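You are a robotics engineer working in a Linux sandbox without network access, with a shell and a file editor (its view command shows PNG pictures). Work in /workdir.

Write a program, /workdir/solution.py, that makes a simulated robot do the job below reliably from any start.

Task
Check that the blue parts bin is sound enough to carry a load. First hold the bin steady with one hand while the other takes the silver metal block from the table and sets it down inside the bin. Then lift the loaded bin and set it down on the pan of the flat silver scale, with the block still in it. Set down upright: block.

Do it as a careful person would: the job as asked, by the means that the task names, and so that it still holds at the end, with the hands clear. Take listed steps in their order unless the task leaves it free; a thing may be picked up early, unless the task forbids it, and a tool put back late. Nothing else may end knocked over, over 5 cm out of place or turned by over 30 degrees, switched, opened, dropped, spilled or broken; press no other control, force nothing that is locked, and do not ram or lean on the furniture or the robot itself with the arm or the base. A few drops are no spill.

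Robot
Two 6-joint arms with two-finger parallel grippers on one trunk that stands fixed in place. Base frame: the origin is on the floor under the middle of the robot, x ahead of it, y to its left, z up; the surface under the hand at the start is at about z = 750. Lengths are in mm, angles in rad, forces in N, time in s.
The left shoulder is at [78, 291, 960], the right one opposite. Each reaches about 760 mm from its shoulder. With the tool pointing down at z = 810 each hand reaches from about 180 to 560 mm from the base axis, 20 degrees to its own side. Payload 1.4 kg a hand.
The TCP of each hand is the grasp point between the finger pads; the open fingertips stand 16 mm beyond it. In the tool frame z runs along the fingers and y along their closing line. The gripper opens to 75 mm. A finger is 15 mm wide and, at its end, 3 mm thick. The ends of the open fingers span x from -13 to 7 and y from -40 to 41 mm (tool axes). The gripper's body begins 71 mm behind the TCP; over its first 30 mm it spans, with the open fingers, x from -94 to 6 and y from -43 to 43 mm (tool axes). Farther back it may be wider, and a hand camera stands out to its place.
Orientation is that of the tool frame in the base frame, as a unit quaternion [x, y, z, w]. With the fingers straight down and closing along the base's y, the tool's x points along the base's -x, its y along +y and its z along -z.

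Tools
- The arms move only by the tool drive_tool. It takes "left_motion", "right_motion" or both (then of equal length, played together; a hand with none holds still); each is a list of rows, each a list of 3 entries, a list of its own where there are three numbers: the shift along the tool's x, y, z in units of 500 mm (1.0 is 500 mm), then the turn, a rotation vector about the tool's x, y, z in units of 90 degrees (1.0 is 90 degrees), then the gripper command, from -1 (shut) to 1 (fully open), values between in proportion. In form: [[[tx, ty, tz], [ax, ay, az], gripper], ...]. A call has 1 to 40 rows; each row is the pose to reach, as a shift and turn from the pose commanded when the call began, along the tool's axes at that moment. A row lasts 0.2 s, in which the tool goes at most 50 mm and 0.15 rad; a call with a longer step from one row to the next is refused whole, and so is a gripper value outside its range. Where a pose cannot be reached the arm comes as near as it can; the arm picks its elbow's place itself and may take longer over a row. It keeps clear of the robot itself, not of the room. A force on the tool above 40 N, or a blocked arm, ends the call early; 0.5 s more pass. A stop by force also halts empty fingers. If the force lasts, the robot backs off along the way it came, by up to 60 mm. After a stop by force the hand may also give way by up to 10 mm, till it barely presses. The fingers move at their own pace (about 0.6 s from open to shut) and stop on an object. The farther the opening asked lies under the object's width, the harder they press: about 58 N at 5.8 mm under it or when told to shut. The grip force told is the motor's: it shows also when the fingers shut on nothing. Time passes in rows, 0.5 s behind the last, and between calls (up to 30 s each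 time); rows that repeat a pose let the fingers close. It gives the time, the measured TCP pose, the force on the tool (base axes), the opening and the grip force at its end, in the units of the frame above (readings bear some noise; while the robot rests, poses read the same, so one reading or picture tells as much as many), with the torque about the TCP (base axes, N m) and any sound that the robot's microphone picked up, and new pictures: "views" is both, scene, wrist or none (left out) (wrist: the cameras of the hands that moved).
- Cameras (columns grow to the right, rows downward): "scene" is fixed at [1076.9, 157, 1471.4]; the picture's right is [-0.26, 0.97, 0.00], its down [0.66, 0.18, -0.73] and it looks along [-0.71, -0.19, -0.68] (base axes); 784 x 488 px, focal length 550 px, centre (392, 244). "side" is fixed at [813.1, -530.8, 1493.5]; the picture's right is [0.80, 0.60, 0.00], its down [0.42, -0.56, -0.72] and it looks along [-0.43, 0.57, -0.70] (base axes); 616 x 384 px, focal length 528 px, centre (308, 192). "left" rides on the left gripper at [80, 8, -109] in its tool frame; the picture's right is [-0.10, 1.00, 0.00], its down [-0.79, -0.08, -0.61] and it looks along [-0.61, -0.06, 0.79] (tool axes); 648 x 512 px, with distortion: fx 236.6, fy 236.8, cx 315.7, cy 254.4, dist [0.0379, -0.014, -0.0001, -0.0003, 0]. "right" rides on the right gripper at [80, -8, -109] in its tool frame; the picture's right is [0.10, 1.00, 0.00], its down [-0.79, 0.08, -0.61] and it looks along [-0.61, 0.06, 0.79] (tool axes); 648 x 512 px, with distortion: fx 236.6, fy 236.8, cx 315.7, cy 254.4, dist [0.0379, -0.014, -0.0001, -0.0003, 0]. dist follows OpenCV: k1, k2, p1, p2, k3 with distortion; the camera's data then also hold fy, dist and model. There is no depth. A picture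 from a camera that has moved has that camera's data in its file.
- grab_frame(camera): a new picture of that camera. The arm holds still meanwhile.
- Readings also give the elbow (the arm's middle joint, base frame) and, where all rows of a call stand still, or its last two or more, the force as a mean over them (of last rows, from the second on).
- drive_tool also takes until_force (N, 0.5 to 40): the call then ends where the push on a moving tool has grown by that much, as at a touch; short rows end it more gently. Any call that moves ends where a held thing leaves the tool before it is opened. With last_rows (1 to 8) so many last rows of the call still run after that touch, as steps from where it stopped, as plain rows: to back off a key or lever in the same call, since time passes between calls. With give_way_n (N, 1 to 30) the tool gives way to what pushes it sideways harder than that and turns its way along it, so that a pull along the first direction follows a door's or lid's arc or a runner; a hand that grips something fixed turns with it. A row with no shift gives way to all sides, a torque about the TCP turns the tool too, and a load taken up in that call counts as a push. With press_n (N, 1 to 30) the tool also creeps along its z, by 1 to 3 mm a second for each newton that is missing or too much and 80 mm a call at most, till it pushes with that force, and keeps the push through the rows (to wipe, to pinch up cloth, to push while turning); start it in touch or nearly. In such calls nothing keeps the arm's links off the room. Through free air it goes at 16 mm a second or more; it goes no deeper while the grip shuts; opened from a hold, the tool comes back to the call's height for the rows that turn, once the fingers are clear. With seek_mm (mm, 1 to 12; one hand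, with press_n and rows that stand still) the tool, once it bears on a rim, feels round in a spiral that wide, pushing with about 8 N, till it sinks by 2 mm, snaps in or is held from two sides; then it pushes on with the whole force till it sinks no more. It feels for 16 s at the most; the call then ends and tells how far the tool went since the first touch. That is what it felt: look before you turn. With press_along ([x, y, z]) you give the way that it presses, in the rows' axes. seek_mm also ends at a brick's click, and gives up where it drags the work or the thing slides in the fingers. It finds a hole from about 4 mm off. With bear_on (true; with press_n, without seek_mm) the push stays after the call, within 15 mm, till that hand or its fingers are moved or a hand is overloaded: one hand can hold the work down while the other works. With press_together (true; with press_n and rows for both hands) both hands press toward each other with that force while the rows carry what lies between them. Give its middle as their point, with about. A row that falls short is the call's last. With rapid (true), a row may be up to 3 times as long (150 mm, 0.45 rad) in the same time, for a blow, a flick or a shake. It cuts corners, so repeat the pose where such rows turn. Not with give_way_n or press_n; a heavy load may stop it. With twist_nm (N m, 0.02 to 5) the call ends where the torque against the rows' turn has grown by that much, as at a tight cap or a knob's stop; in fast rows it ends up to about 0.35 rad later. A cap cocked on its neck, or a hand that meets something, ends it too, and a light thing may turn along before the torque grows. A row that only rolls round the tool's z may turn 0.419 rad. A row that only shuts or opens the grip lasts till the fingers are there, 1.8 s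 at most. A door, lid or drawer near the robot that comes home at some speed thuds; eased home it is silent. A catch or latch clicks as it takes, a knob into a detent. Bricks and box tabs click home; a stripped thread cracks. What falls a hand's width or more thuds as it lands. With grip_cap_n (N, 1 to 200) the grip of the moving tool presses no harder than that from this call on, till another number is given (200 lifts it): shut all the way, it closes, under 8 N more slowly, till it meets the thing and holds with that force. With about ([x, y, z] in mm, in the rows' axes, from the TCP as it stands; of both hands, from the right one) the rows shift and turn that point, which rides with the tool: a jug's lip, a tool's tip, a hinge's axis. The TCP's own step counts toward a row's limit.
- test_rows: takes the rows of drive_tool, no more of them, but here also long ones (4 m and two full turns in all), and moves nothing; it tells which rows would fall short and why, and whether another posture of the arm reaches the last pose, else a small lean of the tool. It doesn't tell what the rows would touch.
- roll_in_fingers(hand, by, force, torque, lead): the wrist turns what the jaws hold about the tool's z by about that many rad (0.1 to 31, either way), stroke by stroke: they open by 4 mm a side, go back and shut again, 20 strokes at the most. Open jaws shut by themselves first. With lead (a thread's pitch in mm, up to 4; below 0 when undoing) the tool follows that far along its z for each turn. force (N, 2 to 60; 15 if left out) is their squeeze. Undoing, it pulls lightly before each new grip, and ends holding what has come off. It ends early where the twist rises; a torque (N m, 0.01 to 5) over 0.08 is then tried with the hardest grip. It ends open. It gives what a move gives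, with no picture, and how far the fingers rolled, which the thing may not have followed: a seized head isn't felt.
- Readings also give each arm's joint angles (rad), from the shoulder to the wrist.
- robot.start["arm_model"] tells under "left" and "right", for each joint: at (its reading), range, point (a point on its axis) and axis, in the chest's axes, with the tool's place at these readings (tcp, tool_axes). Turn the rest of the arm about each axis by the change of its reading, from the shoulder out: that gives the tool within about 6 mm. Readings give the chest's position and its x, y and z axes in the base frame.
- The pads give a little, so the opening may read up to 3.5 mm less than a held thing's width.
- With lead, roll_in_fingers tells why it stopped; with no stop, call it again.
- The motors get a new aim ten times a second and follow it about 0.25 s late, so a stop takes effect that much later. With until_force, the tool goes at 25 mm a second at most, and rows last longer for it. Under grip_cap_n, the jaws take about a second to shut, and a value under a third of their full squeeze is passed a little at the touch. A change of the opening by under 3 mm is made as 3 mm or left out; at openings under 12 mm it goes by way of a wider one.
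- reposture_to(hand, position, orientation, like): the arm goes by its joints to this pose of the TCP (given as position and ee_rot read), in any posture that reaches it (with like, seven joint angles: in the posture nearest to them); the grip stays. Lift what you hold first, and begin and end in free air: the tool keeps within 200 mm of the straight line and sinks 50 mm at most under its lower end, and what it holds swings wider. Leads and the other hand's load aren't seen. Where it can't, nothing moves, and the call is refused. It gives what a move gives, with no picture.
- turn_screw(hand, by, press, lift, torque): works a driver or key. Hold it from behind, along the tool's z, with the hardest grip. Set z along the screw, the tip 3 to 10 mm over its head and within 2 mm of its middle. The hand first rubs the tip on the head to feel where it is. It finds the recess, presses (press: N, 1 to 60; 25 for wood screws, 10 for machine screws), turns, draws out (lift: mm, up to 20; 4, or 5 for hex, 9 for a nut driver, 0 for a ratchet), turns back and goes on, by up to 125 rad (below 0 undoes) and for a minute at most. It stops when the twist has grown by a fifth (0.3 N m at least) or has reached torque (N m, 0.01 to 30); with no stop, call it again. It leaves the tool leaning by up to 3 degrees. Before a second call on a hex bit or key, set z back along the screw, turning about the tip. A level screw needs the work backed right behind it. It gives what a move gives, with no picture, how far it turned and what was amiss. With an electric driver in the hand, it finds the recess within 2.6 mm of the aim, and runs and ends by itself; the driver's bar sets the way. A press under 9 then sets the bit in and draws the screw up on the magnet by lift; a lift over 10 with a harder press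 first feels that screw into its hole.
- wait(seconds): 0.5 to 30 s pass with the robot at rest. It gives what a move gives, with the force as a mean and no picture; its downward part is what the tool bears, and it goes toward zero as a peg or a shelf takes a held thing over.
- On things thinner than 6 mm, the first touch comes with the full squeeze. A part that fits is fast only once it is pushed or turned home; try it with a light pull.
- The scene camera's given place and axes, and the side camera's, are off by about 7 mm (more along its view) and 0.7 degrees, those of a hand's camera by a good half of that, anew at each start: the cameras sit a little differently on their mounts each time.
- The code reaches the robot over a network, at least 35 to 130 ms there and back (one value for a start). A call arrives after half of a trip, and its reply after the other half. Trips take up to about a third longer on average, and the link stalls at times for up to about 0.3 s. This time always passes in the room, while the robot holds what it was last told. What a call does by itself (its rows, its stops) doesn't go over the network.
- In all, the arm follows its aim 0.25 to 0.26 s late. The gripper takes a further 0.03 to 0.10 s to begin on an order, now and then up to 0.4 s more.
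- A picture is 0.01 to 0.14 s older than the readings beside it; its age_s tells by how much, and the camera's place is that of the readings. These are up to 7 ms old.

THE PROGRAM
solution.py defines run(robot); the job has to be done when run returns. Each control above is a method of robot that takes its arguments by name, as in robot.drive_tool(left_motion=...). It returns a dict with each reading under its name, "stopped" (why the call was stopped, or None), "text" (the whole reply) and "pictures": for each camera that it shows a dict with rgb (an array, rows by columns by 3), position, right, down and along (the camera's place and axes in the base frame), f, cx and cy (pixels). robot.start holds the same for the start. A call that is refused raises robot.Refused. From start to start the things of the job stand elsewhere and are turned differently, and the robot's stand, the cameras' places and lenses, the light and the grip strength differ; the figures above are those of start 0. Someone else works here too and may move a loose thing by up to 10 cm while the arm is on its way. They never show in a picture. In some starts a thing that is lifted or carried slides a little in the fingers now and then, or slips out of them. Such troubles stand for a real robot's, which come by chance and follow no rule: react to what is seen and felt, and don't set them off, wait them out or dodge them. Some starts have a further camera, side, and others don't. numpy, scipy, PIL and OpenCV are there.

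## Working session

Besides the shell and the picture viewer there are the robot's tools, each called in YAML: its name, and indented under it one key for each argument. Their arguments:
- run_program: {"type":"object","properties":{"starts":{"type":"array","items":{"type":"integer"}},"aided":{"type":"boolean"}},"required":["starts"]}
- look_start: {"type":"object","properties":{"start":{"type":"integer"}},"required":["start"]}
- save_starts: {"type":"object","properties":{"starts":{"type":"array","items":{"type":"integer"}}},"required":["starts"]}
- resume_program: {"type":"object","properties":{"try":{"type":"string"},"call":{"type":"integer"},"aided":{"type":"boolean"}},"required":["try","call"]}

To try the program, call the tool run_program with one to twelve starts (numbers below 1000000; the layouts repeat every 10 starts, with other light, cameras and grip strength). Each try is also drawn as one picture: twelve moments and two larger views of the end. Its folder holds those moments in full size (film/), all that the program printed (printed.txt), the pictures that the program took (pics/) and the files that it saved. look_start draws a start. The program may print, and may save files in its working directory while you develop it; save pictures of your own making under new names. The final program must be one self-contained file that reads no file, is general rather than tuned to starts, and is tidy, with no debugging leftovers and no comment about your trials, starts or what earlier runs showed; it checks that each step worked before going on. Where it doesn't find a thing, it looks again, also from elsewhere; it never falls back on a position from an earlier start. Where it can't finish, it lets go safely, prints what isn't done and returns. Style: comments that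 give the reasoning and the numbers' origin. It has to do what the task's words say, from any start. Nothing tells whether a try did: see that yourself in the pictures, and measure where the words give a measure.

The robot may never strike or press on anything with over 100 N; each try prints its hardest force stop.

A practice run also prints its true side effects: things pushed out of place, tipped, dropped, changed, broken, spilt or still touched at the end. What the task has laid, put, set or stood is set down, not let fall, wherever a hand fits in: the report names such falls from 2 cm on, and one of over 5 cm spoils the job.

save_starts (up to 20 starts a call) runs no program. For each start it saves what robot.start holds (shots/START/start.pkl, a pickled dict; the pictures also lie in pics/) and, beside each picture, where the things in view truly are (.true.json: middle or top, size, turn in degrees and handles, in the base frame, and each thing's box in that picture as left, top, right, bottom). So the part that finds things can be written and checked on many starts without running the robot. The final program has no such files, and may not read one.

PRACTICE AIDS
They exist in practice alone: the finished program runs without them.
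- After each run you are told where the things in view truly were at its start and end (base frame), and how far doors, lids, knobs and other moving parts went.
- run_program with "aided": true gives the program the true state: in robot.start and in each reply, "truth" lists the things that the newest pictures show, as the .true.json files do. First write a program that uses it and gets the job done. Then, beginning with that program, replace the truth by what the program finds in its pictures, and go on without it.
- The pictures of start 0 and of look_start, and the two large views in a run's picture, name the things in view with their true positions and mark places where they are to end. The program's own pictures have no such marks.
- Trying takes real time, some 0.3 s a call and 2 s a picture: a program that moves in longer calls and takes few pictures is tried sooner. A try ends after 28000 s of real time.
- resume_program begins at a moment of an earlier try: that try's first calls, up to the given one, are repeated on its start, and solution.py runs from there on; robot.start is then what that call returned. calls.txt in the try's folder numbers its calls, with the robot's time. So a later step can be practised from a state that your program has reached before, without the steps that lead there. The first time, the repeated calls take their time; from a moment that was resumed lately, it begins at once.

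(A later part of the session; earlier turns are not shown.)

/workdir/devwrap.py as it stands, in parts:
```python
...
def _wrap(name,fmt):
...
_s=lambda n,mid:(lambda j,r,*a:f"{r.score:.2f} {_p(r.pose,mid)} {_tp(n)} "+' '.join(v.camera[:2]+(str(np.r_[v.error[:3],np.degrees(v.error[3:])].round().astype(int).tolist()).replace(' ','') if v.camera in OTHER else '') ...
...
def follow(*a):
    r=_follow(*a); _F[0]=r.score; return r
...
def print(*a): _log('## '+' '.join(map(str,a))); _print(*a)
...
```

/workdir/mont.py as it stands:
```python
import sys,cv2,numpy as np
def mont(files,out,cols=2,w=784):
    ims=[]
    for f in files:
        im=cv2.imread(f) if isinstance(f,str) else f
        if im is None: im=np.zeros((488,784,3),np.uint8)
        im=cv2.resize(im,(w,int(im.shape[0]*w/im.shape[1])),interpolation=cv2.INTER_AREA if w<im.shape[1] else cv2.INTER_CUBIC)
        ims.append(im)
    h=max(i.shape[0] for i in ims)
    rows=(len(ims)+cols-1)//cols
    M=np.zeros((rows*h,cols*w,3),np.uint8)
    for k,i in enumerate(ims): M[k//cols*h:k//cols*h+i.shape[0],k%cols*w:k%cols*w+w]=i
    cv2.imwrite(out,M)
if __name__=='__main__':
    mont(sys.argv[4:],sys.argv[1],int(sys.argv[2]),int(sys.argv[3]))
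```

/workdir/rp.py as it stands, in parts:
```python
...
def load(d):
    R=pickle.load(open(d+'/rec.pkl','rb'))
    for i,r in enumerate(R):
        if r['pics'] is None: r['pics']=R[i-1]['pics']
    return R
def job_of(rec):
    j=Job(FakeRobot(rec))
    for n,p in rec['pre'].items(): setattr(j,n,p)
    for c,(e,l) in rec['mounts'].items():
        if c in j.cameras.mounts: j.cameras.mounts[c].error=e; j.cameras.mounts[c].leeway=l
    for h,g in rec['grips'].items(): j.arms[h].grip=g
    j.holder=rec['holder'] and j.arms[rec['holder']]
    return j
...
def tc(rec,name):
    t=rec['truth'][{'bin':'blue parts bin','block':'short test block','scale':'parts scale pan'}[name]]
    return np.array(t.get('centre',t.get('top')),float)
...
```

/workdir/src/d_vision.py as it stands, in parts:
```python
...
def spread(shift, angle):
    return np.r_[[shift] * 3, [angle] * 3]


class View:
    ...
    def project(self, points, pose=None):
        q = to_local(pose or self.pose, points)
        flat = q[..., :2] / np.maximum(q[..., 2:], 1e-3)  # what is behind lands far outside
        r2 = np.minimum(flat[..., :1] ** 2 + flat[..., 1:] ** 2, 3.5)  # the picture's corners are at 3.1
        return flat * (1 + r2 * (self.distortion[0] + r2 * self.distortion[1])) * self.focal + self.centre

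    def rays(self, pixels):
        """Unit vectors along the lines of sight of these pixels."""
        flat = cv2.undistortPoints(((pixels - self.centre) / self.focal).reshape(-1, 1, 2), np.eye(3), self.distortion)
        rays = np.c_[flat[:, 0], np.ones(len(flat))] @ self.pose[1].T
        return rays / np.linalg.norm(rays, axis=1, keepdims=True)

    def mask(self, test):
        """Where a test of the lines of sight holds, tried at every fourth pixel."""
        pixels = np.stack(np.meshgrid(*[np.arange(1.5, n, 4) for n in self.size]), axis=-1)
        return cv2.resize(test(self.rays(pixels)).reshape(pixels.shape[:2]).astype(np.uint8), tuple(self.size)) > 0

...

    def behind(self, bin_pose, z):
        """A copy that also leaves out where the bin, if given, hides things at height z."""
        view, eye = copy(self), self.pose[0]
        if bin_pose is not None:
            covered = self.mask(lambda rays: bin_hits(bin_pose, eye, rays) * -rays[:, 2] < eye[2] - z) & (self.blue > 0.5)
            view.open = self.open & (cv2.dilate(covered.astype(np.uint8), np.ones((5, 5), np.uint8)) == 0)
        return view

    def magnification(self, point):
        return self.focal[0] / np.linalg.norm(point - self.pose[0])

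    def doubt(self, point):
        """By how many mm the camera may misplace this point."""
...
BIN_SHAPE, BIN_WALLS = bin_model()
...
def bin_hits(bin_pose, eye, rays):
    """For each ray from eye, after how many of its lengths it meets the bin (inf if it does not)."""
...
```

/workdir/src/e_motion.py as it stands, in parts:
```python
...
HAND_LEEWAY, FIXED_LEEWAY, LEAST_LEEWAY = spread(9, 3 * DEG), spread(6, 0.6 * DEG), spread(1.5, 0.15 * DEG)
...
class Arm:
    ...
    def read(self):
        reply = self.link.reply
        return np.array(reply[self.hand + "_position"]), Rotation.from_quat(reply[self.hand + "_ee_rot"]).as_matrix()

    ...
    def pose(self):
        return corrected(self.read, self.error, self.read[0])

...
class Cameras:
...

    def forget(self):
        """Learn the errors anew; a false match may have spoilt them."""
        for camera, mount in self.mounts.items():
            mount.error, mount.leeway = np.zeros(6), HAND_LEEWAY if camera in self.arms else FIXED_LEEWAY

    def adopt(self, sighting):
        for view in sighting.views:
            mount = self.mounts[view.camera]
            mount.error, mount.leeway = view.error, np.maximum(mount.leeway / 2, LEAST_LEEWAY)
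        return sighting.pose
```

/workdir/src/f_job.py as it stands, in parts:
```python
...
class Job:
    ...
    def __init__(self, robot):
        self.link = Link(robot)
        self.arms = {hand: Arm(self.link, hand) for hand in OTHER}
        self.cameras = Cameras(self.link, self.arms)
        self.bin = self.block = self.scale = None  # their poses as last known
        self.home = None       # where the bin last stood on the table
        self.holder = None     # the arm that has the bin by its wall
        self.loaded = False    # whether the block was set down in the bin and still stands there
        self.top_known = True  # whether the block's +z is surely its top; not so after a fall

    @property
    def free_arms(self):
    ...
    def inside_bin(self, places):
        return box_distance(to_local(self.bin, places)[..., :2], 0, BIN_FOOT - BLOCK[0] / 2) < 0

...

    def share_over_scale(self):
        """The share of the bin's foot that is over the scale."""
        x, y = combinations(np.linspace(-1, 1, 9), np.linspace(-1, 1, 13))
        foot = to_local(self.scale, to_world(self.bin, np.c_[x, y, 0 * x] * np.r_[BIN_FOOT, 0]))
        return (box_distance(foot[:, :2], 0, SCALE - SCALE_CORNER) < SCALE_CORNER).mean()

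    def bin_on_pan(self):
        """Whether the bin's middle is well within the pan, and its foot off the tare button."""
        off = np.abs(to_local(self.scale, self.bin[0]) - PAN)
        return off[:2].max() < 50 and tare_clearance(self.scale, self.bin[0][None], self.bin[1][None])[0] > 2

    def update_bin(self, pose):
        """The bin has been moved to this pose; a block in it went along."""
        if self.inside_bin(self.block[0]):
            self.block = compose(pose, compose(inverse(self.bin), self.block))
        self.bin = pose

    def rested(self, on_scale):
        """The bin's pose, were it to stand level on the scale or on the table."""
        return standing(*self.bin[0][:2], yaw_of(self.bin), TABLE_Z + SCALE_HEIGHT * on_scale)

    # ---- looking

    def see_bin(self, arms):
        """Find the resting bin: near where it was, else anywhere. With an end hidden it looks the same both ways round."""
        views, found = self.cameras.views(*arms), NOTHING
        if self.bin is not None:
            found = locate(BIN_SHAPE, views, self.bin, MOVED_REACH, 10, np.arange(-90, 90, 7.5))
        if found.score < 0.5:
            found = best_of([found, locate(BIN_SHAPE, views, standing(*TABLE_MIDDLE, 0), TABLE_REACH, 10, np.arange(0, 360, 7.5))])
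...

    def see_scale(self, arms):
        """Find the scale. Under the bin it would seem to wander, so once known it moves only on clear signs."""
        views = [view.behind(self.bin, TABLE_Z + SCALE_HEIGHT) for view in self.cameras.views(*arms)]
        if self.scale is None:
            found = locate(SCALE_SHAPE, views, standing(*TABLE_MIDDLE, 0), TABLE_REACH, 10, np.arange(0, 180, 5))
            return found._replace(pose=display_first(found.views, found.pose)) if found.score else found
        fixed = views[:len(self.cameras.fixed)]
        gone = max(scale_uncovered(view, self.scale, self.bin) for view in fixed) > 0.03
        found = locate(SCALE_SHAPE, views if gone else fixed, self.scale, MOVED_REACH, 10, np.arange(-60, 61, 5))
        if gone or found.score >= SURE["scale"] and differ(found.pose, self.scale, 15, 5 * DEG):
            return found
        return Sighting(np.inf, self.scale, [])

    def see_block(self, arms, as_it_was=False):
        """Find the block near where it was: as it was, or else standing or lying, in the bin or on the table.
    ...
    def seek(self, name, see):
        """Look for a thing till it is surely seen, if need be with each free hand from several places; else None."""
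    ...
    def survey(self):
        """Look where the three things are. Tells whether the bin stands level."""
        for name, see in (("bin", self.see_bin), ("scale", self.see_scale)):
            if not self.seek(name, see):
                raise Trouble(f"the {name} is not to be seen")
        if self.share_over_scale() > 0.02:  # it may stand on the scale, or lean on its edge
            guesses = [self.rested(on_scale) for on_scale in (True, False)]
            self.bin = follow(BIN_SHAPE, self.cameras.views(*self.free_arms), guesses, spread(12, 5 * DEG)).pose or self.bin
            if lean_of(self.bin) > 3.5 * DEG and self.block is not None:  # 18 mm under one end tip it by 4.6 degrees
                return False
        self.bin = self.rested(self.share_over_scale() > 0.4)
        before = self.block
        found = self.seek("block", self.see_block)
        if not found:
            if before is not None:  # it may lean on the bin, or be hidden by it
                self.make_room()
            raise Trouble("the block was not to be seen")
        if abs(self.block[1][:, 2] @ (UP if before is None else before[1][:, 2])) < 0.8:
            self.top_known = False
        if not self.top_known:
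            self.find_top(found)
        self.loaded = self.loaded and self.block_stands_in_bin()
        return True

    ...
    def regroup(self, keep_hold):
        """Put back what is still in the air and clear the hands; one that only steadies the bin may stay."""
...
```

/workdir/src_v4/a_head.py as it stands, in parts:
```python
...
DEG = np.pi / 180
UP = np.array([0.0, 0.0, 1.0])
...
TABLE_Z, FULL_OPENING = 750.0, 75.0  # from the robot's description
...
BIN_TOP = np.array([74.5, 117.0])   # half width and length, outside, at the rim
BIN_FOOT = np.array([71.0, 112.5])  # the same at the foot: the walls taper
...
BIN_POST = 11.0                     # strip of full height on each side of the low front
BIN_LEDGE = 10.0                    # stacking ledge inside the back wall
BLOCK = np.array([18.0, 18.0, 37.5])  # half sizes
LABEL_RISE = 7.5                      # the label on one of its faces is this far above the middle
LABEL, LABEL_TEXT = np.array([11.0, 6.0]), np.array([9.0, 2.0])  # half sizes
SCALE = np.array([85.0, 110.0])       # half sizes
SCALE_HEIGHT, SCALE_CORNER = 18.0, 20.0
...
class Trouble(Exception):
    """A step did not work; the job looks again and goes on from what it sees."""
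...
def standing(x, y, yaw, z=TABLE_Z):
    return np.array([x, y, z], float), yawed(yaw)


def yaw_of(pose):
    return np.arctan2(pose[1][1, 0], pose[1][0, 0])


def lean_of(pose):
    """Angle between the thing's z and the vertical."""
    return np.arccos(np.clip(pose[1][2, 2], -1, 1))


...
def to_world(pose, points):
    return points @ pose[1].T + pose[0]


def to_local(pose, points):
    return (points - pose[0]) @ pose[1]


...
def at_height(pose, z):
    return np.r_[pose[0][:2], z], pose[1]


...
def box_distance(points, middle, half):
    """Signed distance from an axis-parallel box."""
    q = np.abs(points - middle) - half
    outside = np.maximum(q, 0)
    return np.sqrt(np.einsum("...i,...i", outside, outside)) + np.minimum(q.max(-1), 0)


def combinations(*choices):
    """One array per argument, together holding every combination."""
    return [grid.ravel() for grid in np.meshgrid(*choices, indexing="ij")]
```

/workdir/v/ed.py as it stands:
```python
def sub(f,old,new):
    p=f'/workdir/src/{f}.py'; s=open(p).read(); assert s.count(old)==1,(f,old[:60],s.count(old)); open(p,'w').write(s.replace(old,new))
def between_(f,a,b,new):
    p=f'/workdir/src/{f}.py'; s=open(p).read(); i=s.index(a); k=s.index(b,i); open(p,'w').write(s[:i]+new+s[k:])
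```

```bash
cd /workdir && sed -n 271,530p src/f_job.py; cat rp.py; cat devwrap.py; cat v/ed.py; cat t5.py; cat t40.py
```

```text
            arm.move(look, GENTLE)
        arm.move(tool, GENTLE)
        # The hand's height is the least sure: its body may come to rest on the bin's rim, or a fingertip on the table.
        # Pressing on would only drag things. A finger that has landed on top of the thing is 30 mm short.
        short = arm.pose[0][2] - tool[0][2]
        if short > 18:
            raise Trouble(f"something keeps the {arm.hand} hand from the {name}")
        arm.settle(shifted(tool, max(short - 3, 0) * UP), (4.5, 2 * DEG), tries=2)
        grip = compose(inverse(thing), arm.pose)
        arm.set_opening(0)
        if not widths[0] < arm.opening < widths[1]:
            arm.set_opening(opening)
            raise Trouble(f"the {arm.hand} hand did not get hold of the {name}")
        arm.grip = grip

    def bring(self, arm, pose, speed, within=(6, 2 * DEG)):
        """Take the held thing to a pose, making up for the arm's sag.

        Under the bin, friction holds the arm up to 20 mm high or low, by the way its joints
        turn. So the bin goes in steps of 15 mm, each of which makes up for the last.
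        """
        count = int(way_length(arm.held_pose, pose) / 15) + 1 if arm is self.holder else 1
        for step in zip(*between(arm.held_pose, pose, np.arange(1, count + 1) / count)):
            arm.move(compose(step, arm.grip), speed, lead=True)
        arm.settle(compose(pose, arm.grip), within)

    def set_down(self, arm, pose):
        """Lower the held thing from just over a pose till it rests there."""
        arm.refuge = pose  # should anything go wrong from here on, this is the nearest place to put it
        arm.drive(arm.aim_for(compose(pose, arm.grip), lead=True), GENTLE / 2)
        # Now the lead that bore the weight is given up. The aim ends 10 mm too low, more than
        # the height can be wrong by; so soft an arm presses with a few newtons then.
        arm.move(compose(shifted(pose, -10 * UP), arm.grip), GENTLE)
        arm.refuge = None
        if arm is self.holder:
            self.update_bin(pose)
        else:
            self.block = pose

    def let_go(self, arm):
        """Open the fingers if they are on something, rise till they are over the bin's rim, and park."""
        arm.grip = arm.refuge = None
        if arm is self.holder:
            self.holder = None
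        if arm.asked_opening == 0 and arm.opening > 1:
            arm.set_opening(WALL_OPENING if arm.opening < BLOCK[0] else LOOSE_OPENING)
        clear = (TABLE_Z if self.bin is None else self.bin[0][2]) + BIN_HEIGHT - WALL_DEPTH + WALL_RISE
        if arm.pose[0][2] < clear:
            arm.move(at_height(arm.pose, clear), CAREFUL)
        self.park(arm)

    # ---- large steps

    def hold_bin(self, hand, grip):
        arm = self.arms[hand]
        self.park(self.arms[OTHER[hand]])
        self.take(arm, "bin", grip, WALL_OPENING, (1.5, 5.5), self.see_bin)
        self.holder = arm
        # Shutting may have drawn the bin to the fingers by some mm.
        self.bin = self.cameras.adopt(self.see_bin(self.free_arms)) or self.bin
        arm.grip = compose(inverse(self.bin), arm.pose)

    def hold_for_carrying(self):
        """Keep the grip on the bin if it reaches the pan, else take one that does."""
        arm = self.holder
        if arm is not None and np.isfinite(plan_goal(arm.hand, arm.grip, self.bin, self.scale)[0]):
            return
        if arm is not None:
            self.let_go(arm)
        hand, grip = plan_carry(self.bin, self.block, self.scale)
        if hand is None:
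            raise Trouble("no grip carries the bin to the pan")
        self.hold_bin(hand, grip)

    def move_block(self, arm, hold, spot):
        """Take the block by this hold and set it down at spot."""
        self.take(arm, "block", hold, BLOCK_OPENING, (32, 40), lambda arms: self.see_block(arms, as_it_was=True))
        arm.refuge = self.block
        for pose in block_way(self.block, spot, self.bin):
            self.bring(arm, pose, CAREFUL)
            self.watch_block(arm)
        if self.inside_bin(spot[0]):
            self.watch_rim(arm)
            arm.settle(compose(pose, arm.grip), (6, 3 * DEG))
        tool = compose(spot, arm.grip)
        if np.min(self.room(arm).check_lift(arm.hand, tool[0][None], tool[1][None], LOOSE_OPENING, 60)) < 0:
            raise Trouble("the block has slid too far in the fingers")
        if self.holder is not None and self.holder.has_lost_it:
            raise Trouble("the bin is no longer held")
        self.bring(arm, shifted(spot, 14 * UP), CAREFUL, (6, 1.5 * DEG))
        self.set_down(arm, spot)
        self.loaded = self.block_stands_in_bin()
        self.let_go(arm)

    def load_block(self):
        """The next step towards a block that stands in the bin."""
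        held_before = self.holder is not None
        if not held_before:
            _, hand, grip = plan_hold(self.bin, self.block, self.scale)
            if hand is not None:
                self.hold_bin(hand, grip)
        if self.holder is not None:
            arm, = self.free_arms
            _, hold, spot = plan_loading(arm.hand, self.block, self.bin, self.holder.grip, self.room(arm))
            if hold is not None:
                return self.move_block(arm, hold, spot)
        if held_before and plan_hold(self.bin, self.block, self.scale)[0] < DETOUR_COST:
            self.let_go(self.holder)  # another grip on the bin will do
        elif not self.clear_block():
            if not self.block_stands_in_bin():
                return self.make_room()
            print("The block fell into the bin and stands there; no hand fits in to set it down anew.")
            self.loaded = True

    def clear_block(self):
        """Take a block that is not upright, or can't be loaded from where it is, to a better place; False if no hand can."""
        for arm in self.free_arms:
            self.park(arm)
        is_bare = self.bare_test((self.block, BLOCK + 5))
        loader = "right" if self.scale[0][1] > 0 else "left"  # the hand on the scale's side will hold and carry
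        plans = [(*plan_clearing(arm.hand, loader, self.block, self.bin, self.room(arm, is_bare=is_bare)), arm)
                 for arm in self.free_arms]
        _, hold, spot, arm = min(plans, key=lambda plan: plan[0])
        if hold is not None and (not is_upright(self.block) or gap(spot, self.block)[0] > 45):
            self.move_block(arm, hold, spot)
            return True
        if self.holder is None:
            return False
        self.let_go(self.holder)
        return self.clear_block()

    def make_room(self):
        """Carry the bin to where it is less in the way of the block, or easier to load."""
        if self.inside_bin(self.block[0]):
            raise Trouble("the block is out of reach or sight in the bin")
        is_bare = self.bare_test((self.bin, BIN_TOP - 10))
        self.hold_for_carrying()
        goal = plan_shift(self.holder.hand, self.holder.grip, self.bin, self.block, is_bare)
        if goal is None:
            raise Trouble("the block can't be loaded, and there is no better place for the bin")
        self.carry_bin(lambda: goal)

    def pan_goal(self):
        """Where the held bin is to go; the scale is looked at again, as it may have been moved."""
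        found = self.see_scale(self.free_arms)
        if found.score < SURE["scale"]:
            raise Trouble("the scale is not where it was")
        self.scale = found.pose
        cost, goal = plan_goal(self.holder.hand, self.holder.grip, self.bin, self.scale)
        if not np.isfinite(cost):
            raise Trouble("the pan is out of reach by this grip")
        return goal

    def carry_bin(self, goal_of):
        """Lift the bin, carry it level and set it down at goal_of(), which is asked anew on the way."""
        self.hold_for_carrying()
        arm, height = self.holder, TABLE_Z + CARRY_HEIGHT
        is_bare = self.bare_test((self.bin, BIN_TOP), (self.scale, SCALE))
        arm.refuge, here = self.bin, at_height(self.rested(False), height)
        self.bring(arm, here, GENTLE)
        for _ in range(12):
            self.watch_bin()
            goal = goal_of()
            distance, angle = gap(here, at_height(goal, height))
            if distance < 12 and angle < 8 * DEG:
                break
            if gap(self.bin, here)[1] > 4 * DEG:
                self.bring(arm, here, GENTLE, (8, 2 * DEG))
            here = plan_leg(arm.hand, arm.grip, here, goal, self.scale, is_bare)
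            self.bring(arm, here, CAREFUL)
        for rise in (CARRY_HEIGHT - SCALE_HEIGHT - 10, 14, 14):
            self.bring(arm, shifted(goal, rise * UP), GENTLE, (4, 1.2 * DEG))
            self.watch_bin()
            if not differ(self.bin, shifted(goal, 14 * UP), 8, 2.5 * DEG):
                break
        self.set_down(arm, goal)
        self.let_go(arm)

    def step(self):
        """Do what is due next. Tells whether the job was found done."""
        level, on_table = self.survey(), self.share_over_scale() <= 0.02
        if on_table:
            self.home = self.bin
        if self.loaded and level and self.bin_on_pan() and self.holder is None:
            return True
        if self.loaded:
            self.carry_bin(self.pan_goal)
        elif not on_table and self.home is not None:  # on the scale only one hand would reach it
            self.carry_bin(lambda: self.home)
        else:
            self.load_block()
        return False

    # ---- after a trouble

    def note_slip(self, arm):
        """What slipped out is to be looked for under the hand."""
        if arm is self.holder:
            self.update_bin(arm.held_pose)
            self.update_bin(self.rested(self.share_over_scale() > 0.4))
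        else:
            self.block, self.top_known, self.loaded = arm.held_pose, False, False
        arm.grip = arm.refuge = None

    def put_back(self, arm, right_here):
        """Set the held thing down where it was taken from, or right under where it is."""
        ends = arm.held_pose, arm.refuge
        way = [at_height(pose, TABLE_Z + CARRY_HEIGHT) for pose in ends] if arm is self.holder else block_way(*ends, self.bin)
        spot = arm.refuge
        if right_here or gap(*way)[0] < 30:
            way, spot = [], (np.r_[way[0][0][:2], spot[0][2]], spot[1])
        for pose in way:
            self.bring(arm, pose, GENTLE)
        if arm.held_pose[0][2] > spot[0][2] + 14:
            self.bring(arm, shifted(spot, 14 * UP), GENTLE)
        self.set_down(arm, spot)

    def regroup(self, keep_hold):
        """Put back what is still in the air and clear the hands; one that only steadies the bin may stay."""
        for attempt in range(5):
            try:
                for arm in sorted(self.arms.values(), key=lambda arm: arm is self.holder):
                    if arm.has_lost_it:
                        self.note_slip(arm)
                    if arm.refuge is not None:
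                        self.put_back(arm, right_here=attempt > 1)
                    elif keep_hold and arm is self.holder and arm.grip is not None:
                        continue
                    self.let_go(arm)
                return self.cameras.forget()
            except Trouble as trouble:
                print(f"While clearing the hands: {trouble}.")

    def finish(self):
        """Tells whether the job got done."""
        for _ in range(ROUNDS):
            try:
                if self.step():
                    return True
            except Exception as trouble:  # a computation that fails on some picture must not leave things in the air either
                print(f"Trouble: {trouble}.")
                self.regroup(keep_hold=True)
        self.regroup(keep_hold=False)
        return False


def run(robot):
    job = Job(robot)
    if job.finish():
        print("Done: the bin stands on the scale's pan with the block upright in it.")
    elif job.loaded:
        print("Not done: the block stands in the bin, but the bin is not on the scale's pan.")
    else:
        print("Not done: the block does not stand in the bin, and the loaded bin is not on the scale's pan.")
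# offline replay helpers
import time,sys,pickle,glob
exec(''.join(open(f'/workdir/src/{n}.py').read() for n in('a_head','b_arm_model','c_plan','d_vision','e_motion','f_job')))
from mont import mont
np.set_printoptions(precision=1,suppress=True,linewidth=200)
class FakeRobot:
    def __init__(s,rec):
        s.pics={c:{**p,'rgb':cv2.imdecode(p['rgb'],1)} for c,p in rec['pics'].items()}
        s.start={**rec['reply'],'pictures':s.pics}
    def grab_frame(s,camera): raise KeyError(camera)
def load(d):
    R=pickle.load(open(d+'/rec.pkl','rb'))
    for i,r in enumerate(R):
        if r['pics'] is None: r['pics']=R[i-1]['pics']
    return R
def job_of(rec):
    j=Job(FakeRobot(rec))
    for n,p in rec['pre'].items(): setattr(j,n,p)
    for c,(e,l) in rec['mounts'].items():
        if c in j.cameras.mounts: j.cameras.mounts[c].error=e; j.cameras.mounts[c].leeway=l
    for h,g in rec['grips'].items(): j.arms[h].grip=g
    j.holder=rec['holder'] and j.arms[rec['holder']]
    return j
def view(j,c):
    v=j.cameras.view(c); v.rgb=j.link.pictures[c]['rgb']; return v
def draw(v,things,zoom=1,crop=None,shade=True):
    im=np.ascontiguousarray(v.rgb[...,::-1]).copy()
    if shade: im[~v.open]=im[~v.open]*[1,.6,1]
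    im=cv2.resize(im,None,fx=zoom,fy=zoom,interpolation=cv2.INTER_CUBIC)
    for shape,pose in things:
        l,a,f,w=find_edges(v,shape,pose,3)
        for q,ww in zip(v.project(to_world(pose,l)),w):
            cv2.circle(im,tuple(np.round((q+.5)*zoom-.5).astype(int).tolist()),1,(0,255,0) if ww>.5 else (0,0,255),-1)
    if crop is not None:
        c=np.clip(v.project(crop[0]),crop[1],v.size-crop[1]); a=((c-crop[1])*zoom).astype(int); n=int(2*crop[1]*zoom)
        im=im[a[1]:a[1]+n,a[0]:a[0]+n]
    return im
def tc(rec,name):
    t=rec['truth'][{'bin':'blue parts bin','block':'short test block','scale':'parts scale pan'}[name]]
    return np.array(t.get('centre',t.get('top')),float)
def P(p,mid=0): return 'None' if p is None else f"({' '.join('%d'%round(v) for v in to_world(p,mid*UP))} y{np.degrees(yaw_of(p)):.0f} t{np.degrees(lean_of(p)):.0f})"
def grid(ims,cols,out):
    h=max(i.shape[0] for i in ims); w=max(i.shape[1] for i in ims)
    rows=-(-len(ims)//cols); G=np.zeros((rows*h,cols*w,3),np.uint8)
    for k,i in enumerate(ims): G[k//cols*h:k//cols*h+i.shape[0],k%cols*w:k%cols*w+i.shape[1]]=i
    cv2.imwrite(out,G)


# ---- development only
import traceback, pickle
np.set_printoptions(precision=1,suppress=True,linewidth=200)
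_TXT=[]; _T={}; _J=[None]; _REC=[]; _TR=[]; _AIM={}
def _log(s): _TXT.append(s)
def _tp(name):
    t=_T.get({'bin':'blue parts bin','block':'short test block','scale':'parts scale pan'}[name])
    if not t: return ''
    return f"[{' '.join('%d'%v for v in t.get('centre',t.get('top')))} y{t['yaw']:.0f} t{t.get('tilt',0):.0f}]"
def _p(P,mid=0): return 'None' if P is None else f"({' '.join('%d'%round(v) for v in to_world(P,mid*UP))} y{np.degrees(yaw_of(P)):.0f} t{np.degrees(lean_of(P)):.0f})"
class _Robot:
    def __init__(s,r):
        if 'noside' in FAULT: r.start['pictures'].pop('side',None)
        s.r=r; s.start=r.start; s.Refused=r.Refused; s.n=0; s.note(r.start)
    def note(s,r):
        for t in r.get('truth',[]): _T[t['name']]=t
        return r
    def drive_tool(s,**k):
        s.n+=1; r=s.note(s.r.drive_tool(**k))
        h='left' if 'left_motion' in k else 'right'; _TR.append((s.n,h,len(k[h+'_motion']),{q:v for q,v in r.items() if q.startswith(h) or q=='time_s'},_J[0].arms[h].error))
        if r['stopped']: _log('  STOP '+str(r['stopped']))
        snd=[l for l in r['text'].split('\n') if 'sound' in l or 'heard' in l or 'thud' in l]
        if snd: _log('  SND '+str(snd))
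        return r
    def reposture_to(s,**k):
        h=k['hand']
        try: r=s.note(s.r.reposture_to(**k))
        except s.Refused as e: s.n+=1; _log('  REFUSED '+str(e)); raise
        s.n+=1; _AIM[s.n]=np.array(k['position']),Rotation.from_quat(k['orientation']).as_matrix()
        _TR.append((s.n,h,0,{q:v for q,v in r.items() if q.startswith(h) or q=='time_s'},_J[0].arms[h].error))
        if r['stopped']: _log('  STOP(rep) '+str(r['stopped']))
        snd=[l for l in r['text'].split('\n') if 'sound' in l or 'heard' in l or 'thud' in l]
        if snd: _log('  SND '+str(snd))
        return r
    def grab_frame(s,**k): s.n+=1; return s.note(s.r.grab_frame(**k))
def _wrap(name,fmt):
    f=getattr(Job,name)
    def g(self,*a,**k):
        if name.startswith(('see_','watch_')) and _SAVE:
            pre={n:getattr(self,n) for n in('bin','block','scale')}; mounts={c:(m.error,m.leeway) for c,m in self.cameras.mounts.items()}; grips={h:x.grip for h,x in self.arms.items()}
        r=f(self,*a,**k)
        if name.startswith(('see_','watch_')) and _SAVE:
            pics={c:{**p,'rgb':cv2.imencode('.png',p['rgb'])[1]} for c,p in self.link.pictures.items()}
            _REC.append(dict(name=name,n=self.link.robot.n,pre=pre,mounts=mounts,grips=grips,holder=self.holder and self.holder.hand,args=[[x.hand for x in v] if isinstance(v,list) else getattr(v,'hand',v) for v in a],kw=k,reply={q:v for q,v in self.link.reply.items() if q not in('pictures','truth','text','arm_model')},pics=None if _REC and _REC[-1]['n']==self.link.robot.n else pics,truth=dict(_T)))
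        _log(f"{self.link.robot.n} {self.link.reply['time_s']:.0f}s {name} "+fmt(self,r,*a)); return r
    setattr(Job,name,g)
_SAVE=True; ROUNDS=12
_s=lambda n,mid:(lambda j,r,*a:f"{r.score:.2f} {_p(r.pose,mid)} {_tp(n)} "+' '.join(v.camera[:2]+(str(np.r_[v.error[:3],np.degrees(v.error[3:])].round().astype(int).tolist()).replace(' ','') if v.camera in OTHER else '') for v in r.views))
_wrap('see_bin',_s('bin',62.5)); _wrap('see_block',_s('block',0)); _wrap('see_scale',lambda j,r,*a:f"{r.score:.2f} {_p(r.pose and compose(r.pose,(PAN,np.eye(3))))} {_tp('scale')} "+' '.join(v.camera[:2] for v in r.views))
_wrap('watch_bin',lambda j,r:f"{_F[0]:.2f} {_p(j.bin,62.5)} {_tp('bin')} blk {_tp('block')}")
_wrap('watch_block',lambda j,r,a:f"{_F[0]:.2f} {_p(a.held_pose)} {_tp('block')} grip {a.grip[0]} {np.degrees(np.arccos(-a.grip[1][2,2])):.0f}")
_wrap('take',lambda j,r,a,n,g,*x:f"{n} {a.hand} open {a.opening} grip {a.grip[0]} {np.degrees(np.arccos(-a.grip[1][2,2])):.0f}")
_wrap('set_down',lambda j,r,a,p:f"{_p(p)} held {_p(a.held_pose)} F {j.link.reply[a.hand+'_contact_force']}")
_wrap('watch_rim',lambda j,r,a:f"{_F[0]:.2f} {_p(a.held_pose)} {_tp('block')}")
_wrap('find_top',lambda j,r,*a:f"known {j.top_known} {_p(j.block)} {_tp('block')}")
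_wrap('look_at',lambda j,r,a,t,sd:f"{r} {a.hand} {t} {sd}")
_drive=Arm.drive
def _d(self,aim,*a,**k):
    _AIM[self.link.robot.n+1]=aim; return _drive(self,aim,*a,**k)
Arm.drive=_d
_init=Job.__init__
def _i(self,r): _J[0]=self; _init(self,r)
Job.__init__=_i
_F=[0]; _follow=follow
def follow(*a):
    r=_follow(*a); _F[0]=r.score; return r
_print=print
def print(*a): _log('## '+' '.join(map(str,a))); _print(*a)
_bring=Job.bring; _HIT=[0]
def _b(self,arm,pose,*a,**k):
    _bring(self,arm,pose,*a,**k)
    if _HIT[0]: return
    hit=('binlift' in FAULT and arm is self.holder) or ('binmid' in FAULT and arm is self.holder and Job.share_over_scale(SimpleNamespace(bin=pose,scale=self.scale))>0.15) \
        or ('blockover' in FAULT and arm is not self.holder and self.inside_bin(pose[0])) or ('blockhigh' in FAULT and arm is not self.holder)
    if hit:
        _HIT[0]=1; _log('FAULT'); self.link.drive(arm.hand,[[[0,0,0],[0,0,0],0.3]]*5); self.link.drive(arm.hand,[[[0,0,.0],[0,0,0],0.3]]*2)
        arm.aim=shifted(arm.read,70*UP) if False else arm.aim
        h=arm.held_pose; g=arm.grip; arm.grip=None; arm.asked_opening=48; arm.move(shifted(arm.pose,(70 if arm is self.holder else 0)*UP),CAREFUL); arm.set_opening(0); arm.grip=compose(inverse(h),arm.pose)
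        raise Trouble('it slipped (injected)')
Job.bring=_b
_wrap('make_room',lambda j,r:f"{_p(j.bin,62.5)} {_tp('bin')}")
_step=Job.step
def _st(self):
    try: return _step(self)
    except Trouble: raise
    except Exception: _log('BUG '+traceback.format_exc()); _print('BUG'); raise
Job.step=_st
_run=run
def run(robot):
    try: _run(_Robot(robot))
    except Exception: _log(traceback.format_exc()); _print(traceback.format_exc()[-600:])
    finally: open('log.txt','w').write('\n'.join(_TXT)+'\n'); pickle.dump(_REC,open('rec.pkl','wb')); pickle.dump((_TR,_AIM),open('trace.pkl','wb'))
def sub(f,old,new):
    p=f'/workdir/src/{f}.py'; s=open(p).read(); assert s.count(old)==1,(f,old[:60],s.count(old)); open(p,'w').write(s.replace(old,new))
def between_(f,a,b,new):
    p=f'/workdir/src/{f}.py'; s=open(p).read(); i=s.index(a); k=s.index(b,i); open(p,'w').write(s[:i]+new+s[k:])
from rp import *
from dev import poses,truth,start
from multiprocessing import Pool
cv2.setNumThreads(1)
def err(P,Q,per): return (999,0) if P is None else (np.linalg.norm((P[0]-Q[0])[:2]), (np.degrees(yaw_of(P)-yaw_of(Q))+per/2)%per-per/2)
class Rb:
    def __init__(s,r): s.start=r
def one(a):
    s,side=a; r=start(s); B,K,S=poses(truth(s)); has='side' in r['pictures']
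    if not side: r['pictures'].pop('side',None)
    j=Job(Rb(r)); t=time.time(); o=[]
    for n,T,per in(('bin',B,360),('scale',S,360),('block',K,90)):
        f=getattr(j,'see_'+n)(j.free_arms)
        if f.score: setattr(j,n,j.cameras.adopt(f))
        o.append((*err(f.pose,T,per),f.score,''.join(v.camera[:2]+' ' for v in f.views)+('LYING' if f.score and not is_upright(f.pose) else '')))
    return s,o,time.time()-t,has
if __name__=='__main__':
  for side in (False,True):
    R=Pool(2).map(one,[(s,side) for s in range(40)])
    print('side',side,'time',np.mean([r[2] for r in R]),'starts without side',[r[0] for r in R if not r[3]])
    for k,n in enumerate(('bin','scale','block')):
        print(n,'score min/10/50',np.percentile([r[1][k][2] for r in R],[0,10,50]).round(2).tolist(),'err 50/90',np.percentile([r[1][k][0] for r in R],[50,90]),np.percentile([abs(r[1][k][1]) for r in R],[50,90]))
        for s,o,t,_ in R:
            if o[k][0]>20 or abs(o[k][1])>5 or o[k][2]<SURE[n] or 'LY' in o[k][3]: print('  ',s,np.round(o[k][:2]),round(o[k][2],2),o[k][3])
import rp
from rp import *
R=load('runs/020_start49'); r=[r for r in R if r['n']==41 and r['name']=='see_block'][0]; j=job_of(r)
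f=j.see_block(j.free_arms); print(f.score,P(f.pose))
r=[r for r in R if r['n']==205 and r['name']=='see_block'][0]; j=job_of(r); f=j.see_block(j.free_arms); print(f.score,f.pose and P(f.pose),P(j.bin,62),P(j.block))
v=view(j,'left'); ims=[draw(v,[(BLOCK_SHAPE,f.pose),(BIN_SHAPE,j.bin)] if f.score else [],2,(j.bin[0]+60*UP,130))]
r=[r for r in R if r['n']==205][0]; j=job_of(r); j.cameras.forget(); j.scale=R[2]['pre']['scale']; j.loaded=True
j.look_at=lambda *a:False; j.park=lambda a:None
print(j.survey(),P(j.bin,62),P(j.block),P(j.scale),j.share_over_scale(),j.loaded)
for c in('scene','side'): ims.append(draw(view(j,c),[(BIN_SHAPE,j.bin),(SCALE_SHAPE,j.scale)],2,(j.bin[0]+60*UP,130)))
grid(ims,3,'v/f49.png')
```

```bash
cd /workdir && cp -r src src_v5 && cat > v/e8.py <<'EOF'
from ed import *
sub('a_head','''BIN_LEDGE = 10.0                    # stacking ledge inside the back wall
''','''BIN_LEDGE = 10.0                    # stacking ledge inside the back wall
BIN_LABEL = np.array([[-59, -114, 21], [59, -114, 21], [59, -114, 61], [-59, -114, 61.0]])  # with 5 mm to spare
''')
between_('d_vision','    def behind(self, bin_pose, z):','    def magnification','''    def behind(self, bin_pose, z):
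        """A copy that also leaves out where the bin, if given, hides things at height z."""
        view, eye = copy(self), self.pose[0]
        if bin_pose is not None:
            hidden = self.mask(lambda rays: bin_hits(bin_pose, eye, rays) * -rays[:, 2] < eye[2] - z)
            surely_bin = (self.blue > 0.5).astype(np.uint8)  # the camera's error must not hide anything else
            if to_local(bin_pose, eye)[1] < -BIN_TOP[1]:     # but the white label would pass for metal
                cv2.fillConvexPoly(surely_bin, np.clip(self.project(to_world(bin_pose, BIN_LABEL)), -1e4, 1e4).astype(np.int32), 1)
            view.open = self.open & (cv2.dilate(hidden * surely_bin, np.ones((5, 5), np.uint8)) == 0)
        return view

''')
between_('e_motion','    def forget(self):','    def adopt','''    def forget(self, fixed_too):
        """Learn the errors anew; a false match may have spoilt them."""
        for camera, mount in self.mounts.items():
            if camera in self.arms or fixed_too:
                mount.error, mount.leeway = np.zeros(6), HAND_LEEWAY if camera in self.arms else FIXED_LEEWAY

''')
sub('f_job','''        self.top_known = True  # whether the block's +z is surely its top; not so after a fall
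''','''        self.top_known = True  # whether the block's +z is surely its top; not so after a fall
        self.troubles = 0      # since a hand last got hold of something
''')
between_('f_job','    def share_over_scale(self):','    def bin_on_pan','''    def share_over_scale(self, bin_pose, margin=0):
        """The share of the bin's foot that is over the scale, or within margin of it."""
        x, y = combinations(np.linspace(-1, 1, 9), np.linspace(-1, 1, 13))
        foot = to_local(self.scale, to_world(bin_pose, np.c_[x, y, 0 * x] * np.r_[BIN_FOOT, 0]))
        return (box_distance(foot[:, :2], 0, SCALE - SCALE_CORNER) < SCALE_CORNER + margin).mean()

''')
between_('f_job','    def rested(self, on_scale):','    # ---- looking','''    def rested(self, bin_pose):
        """The bin's pose, were it to stand level on the scale or on the table, whichever is more under it."""
        return standing(*bin_pose[0][:2], yaw_of(bin_pose), TABLE_Z + SCALE_HEIGHT * (self.share_over_scale(bin_pose) > 0.4))

''')
sub('f_job','''    def see_scale(self, arms):''','''    def see_footing(self, arms):
        """Find the bin and, if it is by the scale, its height and lean too: it may stand on the scale or on its edge."""
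        found = self.see_bin(arms)
        if not found.score or self.scale is None or not self.share_over_scale(found.pose, margin=20):
            return found
        guesses = [standing(*found.pose[0][:2], yaw_of(found.pose), TABLE_Z + height) for height in (SCALE_HEIGHT, 0)]
        free = follow(BIN_SHAPE, found.views, guesses, spread(12, 5 * DEG))
        return free._replace(score=found.score) if free.score else found

    def see_scale(self, arms):''')
between_('f_job','        for name, see in (("bin", self.see_bin), ("scale", self.see_scale)):','        before = self.block\n','''        for name, see in (("bin", self.see_footing), ("scale", self.see_scale)):
            if not self.seek(name, see):
                raise Trouble(f"the {name} is not to be seen")
        if lean_of(self.bin) > 3.2 * DEG and self.block is not None:  # 18 mm under one corner tip it by 3.9 degrees or more
            return False
        self.bin = self.rested(self.bin)
''')
sub('f_job','''        arm.grip = grip

''','''        arm.grip, self.troubles = grip, 0

''')
sub('f_job','at_height(self.rested(False), height)','at_height(self.rested(self.bin), height)')
sub('f_job','''        level, on_table = self.survey(), self.share_over_scale() <= 0.02
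''','''        level = self.survey()
        on_table = level and self.share_over_scale(self.bin) <= 0.02
''')
sub('f_job','''            self.update_bin(arm.held_pose)
            self.update_bin(self.rested(self.share_over_scale() > 0.4))
''','''            self.update_bin(self.rested(arm.held_pose))
''')
sub('f_job','''                return self.cameras.forget()
''','''                return
''')
sub('f_job','''                self.regroup(keep_hold=True)
''','''                self.regroup(keep_hold=True)
                self.troubles += 1
                self.cameras.forget(fixed_too=self.troubles > 1)
''')
EOF
cd v && python3 e8.py && cd .. && sed -i "s/Job.share_over_scale(SimpleNamespace(bin=pose,scale=self.scale))/self.share_over_scale(pose)/" devwrap.py && python3 - <<'EOF'
s=open('/workdir/devwrap.py').read()
s=s.replace("_wrap('see_bin',_s('bin',62.5));","_wrap('see_bin',_s('bin',62.5)); _wrap('see_footing',_s('bin',62.5));")
open('/workdir/devwrap.py','w').write(s)
EOF
cat > t41.py <<'EOF'
# lean check on recorded see_bin calls near the scale; block alternatives
import rp
from rp import *
from multiprocessing import Pool
cv2.setNumThreads(1)
def one(d):
    try: R=load(d)
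    except Exception as e: return []
    out=[]
    for i,r in enumerate(R):
        if r['name']!='see_bin' or r['pre']['scale'] is None or r['holder'] or len(r['args'][0])!=2: continue
        if i+1>=len(R) or R[i+1]['name']!='see_scale': continue
        try:
            j=job_of(r); t=r['truth'].get('blue parts bin')
            if not t: continue
            f=j.see_footing(j.free_arms)
            if f.score and j.share_over_scale(f.pose,20):
                out.append(f"{d[5:]} {r['n']} {f.score:.2f} lean {np.degrees(lean_of(f.pose)):.1f} true {t.get('tilt',0):.0f} share {j.share_over_scale(f.pose):.2f} err {to_world(f.pose,62.5*UP)-tc(r,'bin')} {len(f.views)}")
        except Exception as e: out.append(f"{d} {r['n']} EXC {e!r}")
    return out
if __name__=='__main__':
    for o in Pool(2).imap(one,sorted(sum([glob.glob(a) for a in sys.argv[1:]],[]))):
        for l in o: print(l,flush=True)
EOF
export OMP_NUM_THREADS=1 OPENBLAS_NUM_THREADS=1; time python3 t41.py 'runs/01[5-9]_*' 'runs/020_*' 2>&1 | cut -c1-120
```

```text
017_start13 101 1.23 lean 0.8 true 0 share 0.77 err [-2.6 11.1  0.6] 2
017_start15 95 1.51 lean 0.6 true 0 share 0.69 err [-0.2 -3.4 -3.4] 3
017_start24 96 1.17 lean 0.9 true 0 share 0.69 err [ 7.2 -2.1 -2. ] 2
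017_start30 101 1.58 lean 1.2 true 0 share 0.70 err [-9.8  4.2 -6.7] 3
017_start32 81 1.58 lean 8.7 true 9 share 0.32 err [-2.2  5.3 -1.6] 3
017_start32 129 1.31 lean 0.8 true 0 share 0.77 err [-3.5 10.3 -7. ] 3
018_start17 218 2.08 lean 0.2 true 0 share 0.78 err [-1.8  1.4  0.2] 4
018_start22 205 2.18 lean 11.9 true 12 share 0.27 err [ 5.  -0.6  1.7] 4
018_start22 219 2.59 lean 11.6 true 12 share 0.27 err [ 5.5 -0.4  1. ] 4
018_start22 233 2.64 lean 11.6 true 12 share 0.27 err [ 5.  -0.6  1.3] 4
018_start22 274 1.07 lean 8.8 true 14 share 0.35 err [ 4.3 -0.8  3. ] 2
018_start22 345 2.20 lean 1.0 true 0 share 0.73 err [4.4 0.2 0.7] 4
018_start23 110 1.66 lean 0.1 true 0 share 0.76 err [ 4.5  1.5 -0.1] 4
018_start25 107 2.21 lean 0.7 true 0 share 0.69 err [ 3.9 -2.7  4.5] 4
018_start32 49 2.72 lean 0.1 true 0 share 0.00 err [-0.1  3.1  1.5] 4
018_start32 127 1.83 lean 0.7 true 0 share 0.76 err [ 0.1  6.2 -0.2] 4
018_start33 113 0.97 lean 0.6 true 0 share 0.78 err [-3.1  1.8  5.9] 2
019_start25 112 2.35 lean 0.3 true 0 share 0.69 err [ 1.8 -4.6  1. ] 4
019_start26 145 2.23 lean 0.3 true 0 share 0.70 err [-1.3  8.4 -0.8] 4
020_start40 103 1.99 lean 1.0 true 0 share 0.71 err [ 2.6  0.7 -4.1] 4
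020_start41 227 1.80 lean 0.4 true 0 share 0.77 err [-2.4  0.3  2.4] 4
020_start42 284 1.16 lean 0.6 true 0 share 0.68 err [4.3 5.  1.5] 2
020_start43 107 0.94 lean 0.8 true 0 share 0.78 err [-2.3 -5.4  0.4] 2
020_start44 111 2.14 lean 0.3 true 0 share 0.69 err [-5.2 -0.5 -0.8] 4
020_start45 110 1.87 lean 0.5 true 0 share 0.69 err [-2.6  1.1 -3.2] 4
020_start46 121 2.18 lean 1.0 true 0 share 0.69 err [1.2 9.7 4. ] 4
020_start47 184 1.99 lean 0.5 true 0 share 0.74 err [-2.8  1.4 -1. ] 4
020_start48 124 1.22 lean 0.2 true 0 share 0.79 err [-2.2 -4.7 -1.8] 3
020_start49 205 1.62 lean 7.1 true 7 share 0.01 err [ 2.6 13.5  1.8] 3
020_start49 224 1.68 lean 7.8 true 7 share 0.03 err [ 1.7 14.8  0.3] 3
020_start49 248 1.75 lean 7.0 true 7 share 0.00 err [ 1.9 13.1  2.8] 3
020_start49 267 1.70 lean 7.4 true 7 share 0.03 err [ 1.  12.4  1.4] 3
020_start49 291 1.75 lean 6.9 true 7 share 0.01 err [ 1.  10.6  2.8] 3
020_start49 315 1.69 lean 7.0 true 7 share 0.03 err [ 0.7 11.8  2.6] 3
real	0m36.339s
user	0m57.783s
sys	0m2.396s
```

```bash
cd /workdir && cat > t42.py <<'EOF'
# scores of the four block alternatives in recorded surveys
import rp
from rp import *
from multiprocessing import Pool
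cv2.setNumThreads(1)
L=[]; _loc=rp.locate
def loc(*a):
    r=_loc(*a); L.append(r); return r
rp.locate=loc
def one(d):
    try: R=load(d)
    except Exception as e: return []
    out=[]
    for i,r in enumerate(R):
        if r['name']!='see_block' or r['kw'] or r['pre']['block'] is None: continue
        try:
            j=job_of(r); t=r['truth'].get('short test block'); L.clear()
            f=j.see_block(j.free_arms)
            if not j.inside_bin(j.block[0]) and f.score and np.linalg.norm(f.pose[0]-tc(r,'block'))<15 and sorted(x.score for x in L)[-2]<f.score-.3: continue
            out.append(f"{d[5:]} {r['n']} in{int(j.inside_bin(j.block[0]))} "+' '.join(f'{x.score:.2f}' for x in L)+f" tilt {t.get('tilt',0):.0f} err {np.linalg.norm(f.pose[0]-tc(r,'block')) if f.score else -1:.0f} "+''.join(v.camera[:2] for v in f.views))
        except Exception as e: out.append(f"{d} {r['n']} EXC {e!r}")
    return out
if __name__=='__main__':
    for o in Pool(2).imap(one,sorted(sum([glob.glob(a) for a in sys.argv[1:]],[]))):
        for l in o: print(l,flush=True)
EOF
export OMP_NUM_THREADS=1 OPENBLAS_NUM_THREADS=1; time python3 t42.py 'runs/01[7-8]_*' 'runs/020_*' 2>&1 | cut -c1-120; time python3 t5.py
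```

```text
017_start13 44 in1 0.00 0.89 0.00 0.51 tilt 0 err 9 scri
017_start13 101 in1 0.00 0.66 0.00 0.55 tilt 0 err 11 sc
017_start15 32 in1 0.00 0.61 0.00 0.00 tilt 0 err 4 sc
017_start15 95 in1 0.00 0.42 0.44 0.00 0.00 tilt 0 err 167 le
017_start15 99 in1 0.00 0.70 0.00 0.00 tilt 0 err 6 scle
017_start24 35 in1 0.47 0.66 0.61 0.00 tilt 1 err 9 sc
017_start24 96 in1 0.00 0.86 0.45 0.00 tilt 0 err 9 scri
017_start30 38 in1 0.00 0.67 0.46 0.00 tilt 1 err 7 sc
017_start30 101 in1 0.00 0.78 0.47 0.59 tilt 0 err 7 sc
017_start32 57 in1 0.00 0.73 0.00 0.00 tilt 0 err 3 sc
017_start32 147 in1 0.00 0.49 0.00 0.00 0.46 tilt 0 err 6 sc
017_start32 151 in1 0.00 0.73 0.00 0.00 tilt 0 err 6 scle
018_start17 138 in1 0.00 1.01 0.00 0.49 tilt 0 err 1 scsi
018_start17 218 in1 0.00 1.45 0.00 0.00 tilt 0 err 2 scsile
018_start22 173 in1 0.00 0.64 0.58 0.00 tilt 0 err 4 sc
018_start22 345 in0 0.00 0.70 0.50 0.49 tilt 0 err 3 sc
018_start23 39 in1 0.00 0.60 0.51 0.00 tilt 0 err 4 sc
018_start23 110 in1 0.00 0.77 0.00 0.00 tilt 0 err 6 sc
018_start25 38 in1 0.00 1.05 0.77 0.47 tilt 0 err 4 scsi
018_start25 107 in1 0.00 1.18 0.48 0.49 tilt 0 err 5 scsi
018_start32 39 in1 0.00 1.10 0.00 0.00 tilt 0 err 3 scsi
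018_start32 49 in1 0.00 1.08 0.50 0.00 tilt 0 err 4 scsi
018_start32 127 in1 0.00 0.92 0.00 0.45 tilt 0 err 5 scsi
018_start33 38 in1 0.00 0.83 0.43 0.00 tilt 0 err 3 scri
018_start33 113 in1 0.00 0.96 0.00 0.64 tilt 0 err 4 scsi
020_start40 41 in1 0.00 0.99 0.56 0.43 tilt 0 err 6 scsi
020_start40 103 in1 0.00 1.17 0.45 0.54 tilt 0 err 5 scsi
020_start41 167 in1 0.00 1.02 0.61 0.48 tilt 0 err 3 scsi
020_start41 227 in1 0.00 1.05 0.00 0.75 tilt 0 err 2 scsi
020_start42 198 in1 0.00 1.16 0.00 0.00 tilt 0 err 8 scsi
020_start42 284 in1 0.00 0.85 0.45 0.46 tilt 0 err 6 scri
020_start43 38 in1 0.00 0.94 0.00 0.51 tilt 0 err 7 scri
020_start43 107 in1 0.00 0.59 0.00 0.00 0.00 tilt 0 err 6 sc
020_start43 112 in1 0.00 0.97 0.00 0.48 tilt 0 err 7 sile
020_start44 51 in1 0.00 1.07 0.61 0.43 tilt 1 err 6 scsi
020_start44 111 in1 0.00 1.15 0.42 0.43 tilt 0 err 5 scsi
020_start45 39 in1 0.00 0.91 0.00 0.00 tilt 0 err 2 scsi
020_start45 110 in1 0.00 0.61 0.00 0.51 tilt 0 err 2 si
020_start46 40 in1 0.00 0.98 0.00 0.00 tilt 0 err 10 scsi
020_start46 121 in1 0.00 0.73 0.44 0.00 tilt 0 err 11 scsi
020_start47 106 in1 0.45 1.02 0.49 0.42 tilt 0 err 1 scsi
020_start47 184 in1 0.00 1.48 0.00 0.94 tilt 0 err 2 scsile
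020_start48 45 in1 0.00 0.94 0.00 0.44 tilt 0 err 8 scsi
020_start48 124 in1 0.00 0.98 0.00 0.61 tilt 0 err 5 scsi
020_start49 41 in1 0.00 0.99 0.55 0.00 tilt 0 err 3 scsi
020_start49 57 in0 0.00 0.93 0.00 0.48 tilt 0 err 17 sile
020_start49 75 in1 0.00 0.96 0.47 0.49 tilt 0 err 17 sile
020_start49 117 in1 0.48 0.59 0.55 0.49 0.44 tilt 0 err 27 sc
020_start49 121 in1 0.00 1.11 0.56 0.00 tilt 0 err 15 siri
020_start49 170 in1 0.00 0.81 0.58 0.47 tilt 0 err 15 sile
020_start49 205 in1 0.00 0.48 0.46 0.51 0.00 tilt 7 err 154 le
020_start49 224 in1 0.00 0.43 0.00 0.58 0.00 tilt 7 err 145 le
020_start49 248 in1 0.00 0.00 0.00 0.48 0.00 tilt 7 err 153 le
020_start49 267 in1 0.00 0.49 0.00 0.48 0.00 tilt 7 err 16 le
020_start49 291 in1 0.00 0.44 0.00 0.60 tilt 7 err 141 le
020_start49 315 in1 0.00 0.46 0.00 0.45 0.00 tilt 7 err 15 si
side False time 3.394748330116272 starts without side []
bin score min/10/50 [0.97, 1.06, 1.37] err 50/90 [ 7.5 12.9] [0.5 1. ]
scale score min/10/50 [0.58, 0.89, 1.23] err 50/90 [ 7.7 12.6] [0.3 0.7]
   32 [3. 1.] 0.58 sc 
   38 [ 8. -2.] 0.63 le 
block score min/10/50 [0.29, 0.88, 1.22] err 50/90 [ 6.3 11.1] [0.8 1.9]
   13 [13.  1.] 0.29 le 
side True time 4.3772965431213375 starts without side []
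bin score min/10/50 [1.02, 1.65, 1.94] err 50/90 [5.8 8.6] [0.4 0.8]
scale score min/10/50 [1.16, 1.43, 1.83] err 50/90 [5.8 8.9] [0.2 0.4]
block score min/10/50 [0.71, 1.27, 1.55] err 50/90 [4.8 7.9] [0.5 1.4]
real	1m0.818s
user	1m35.891s
sys	0m3.543s

real	2m40.900s
user	5m1.130s
sys	0m6.023s
```

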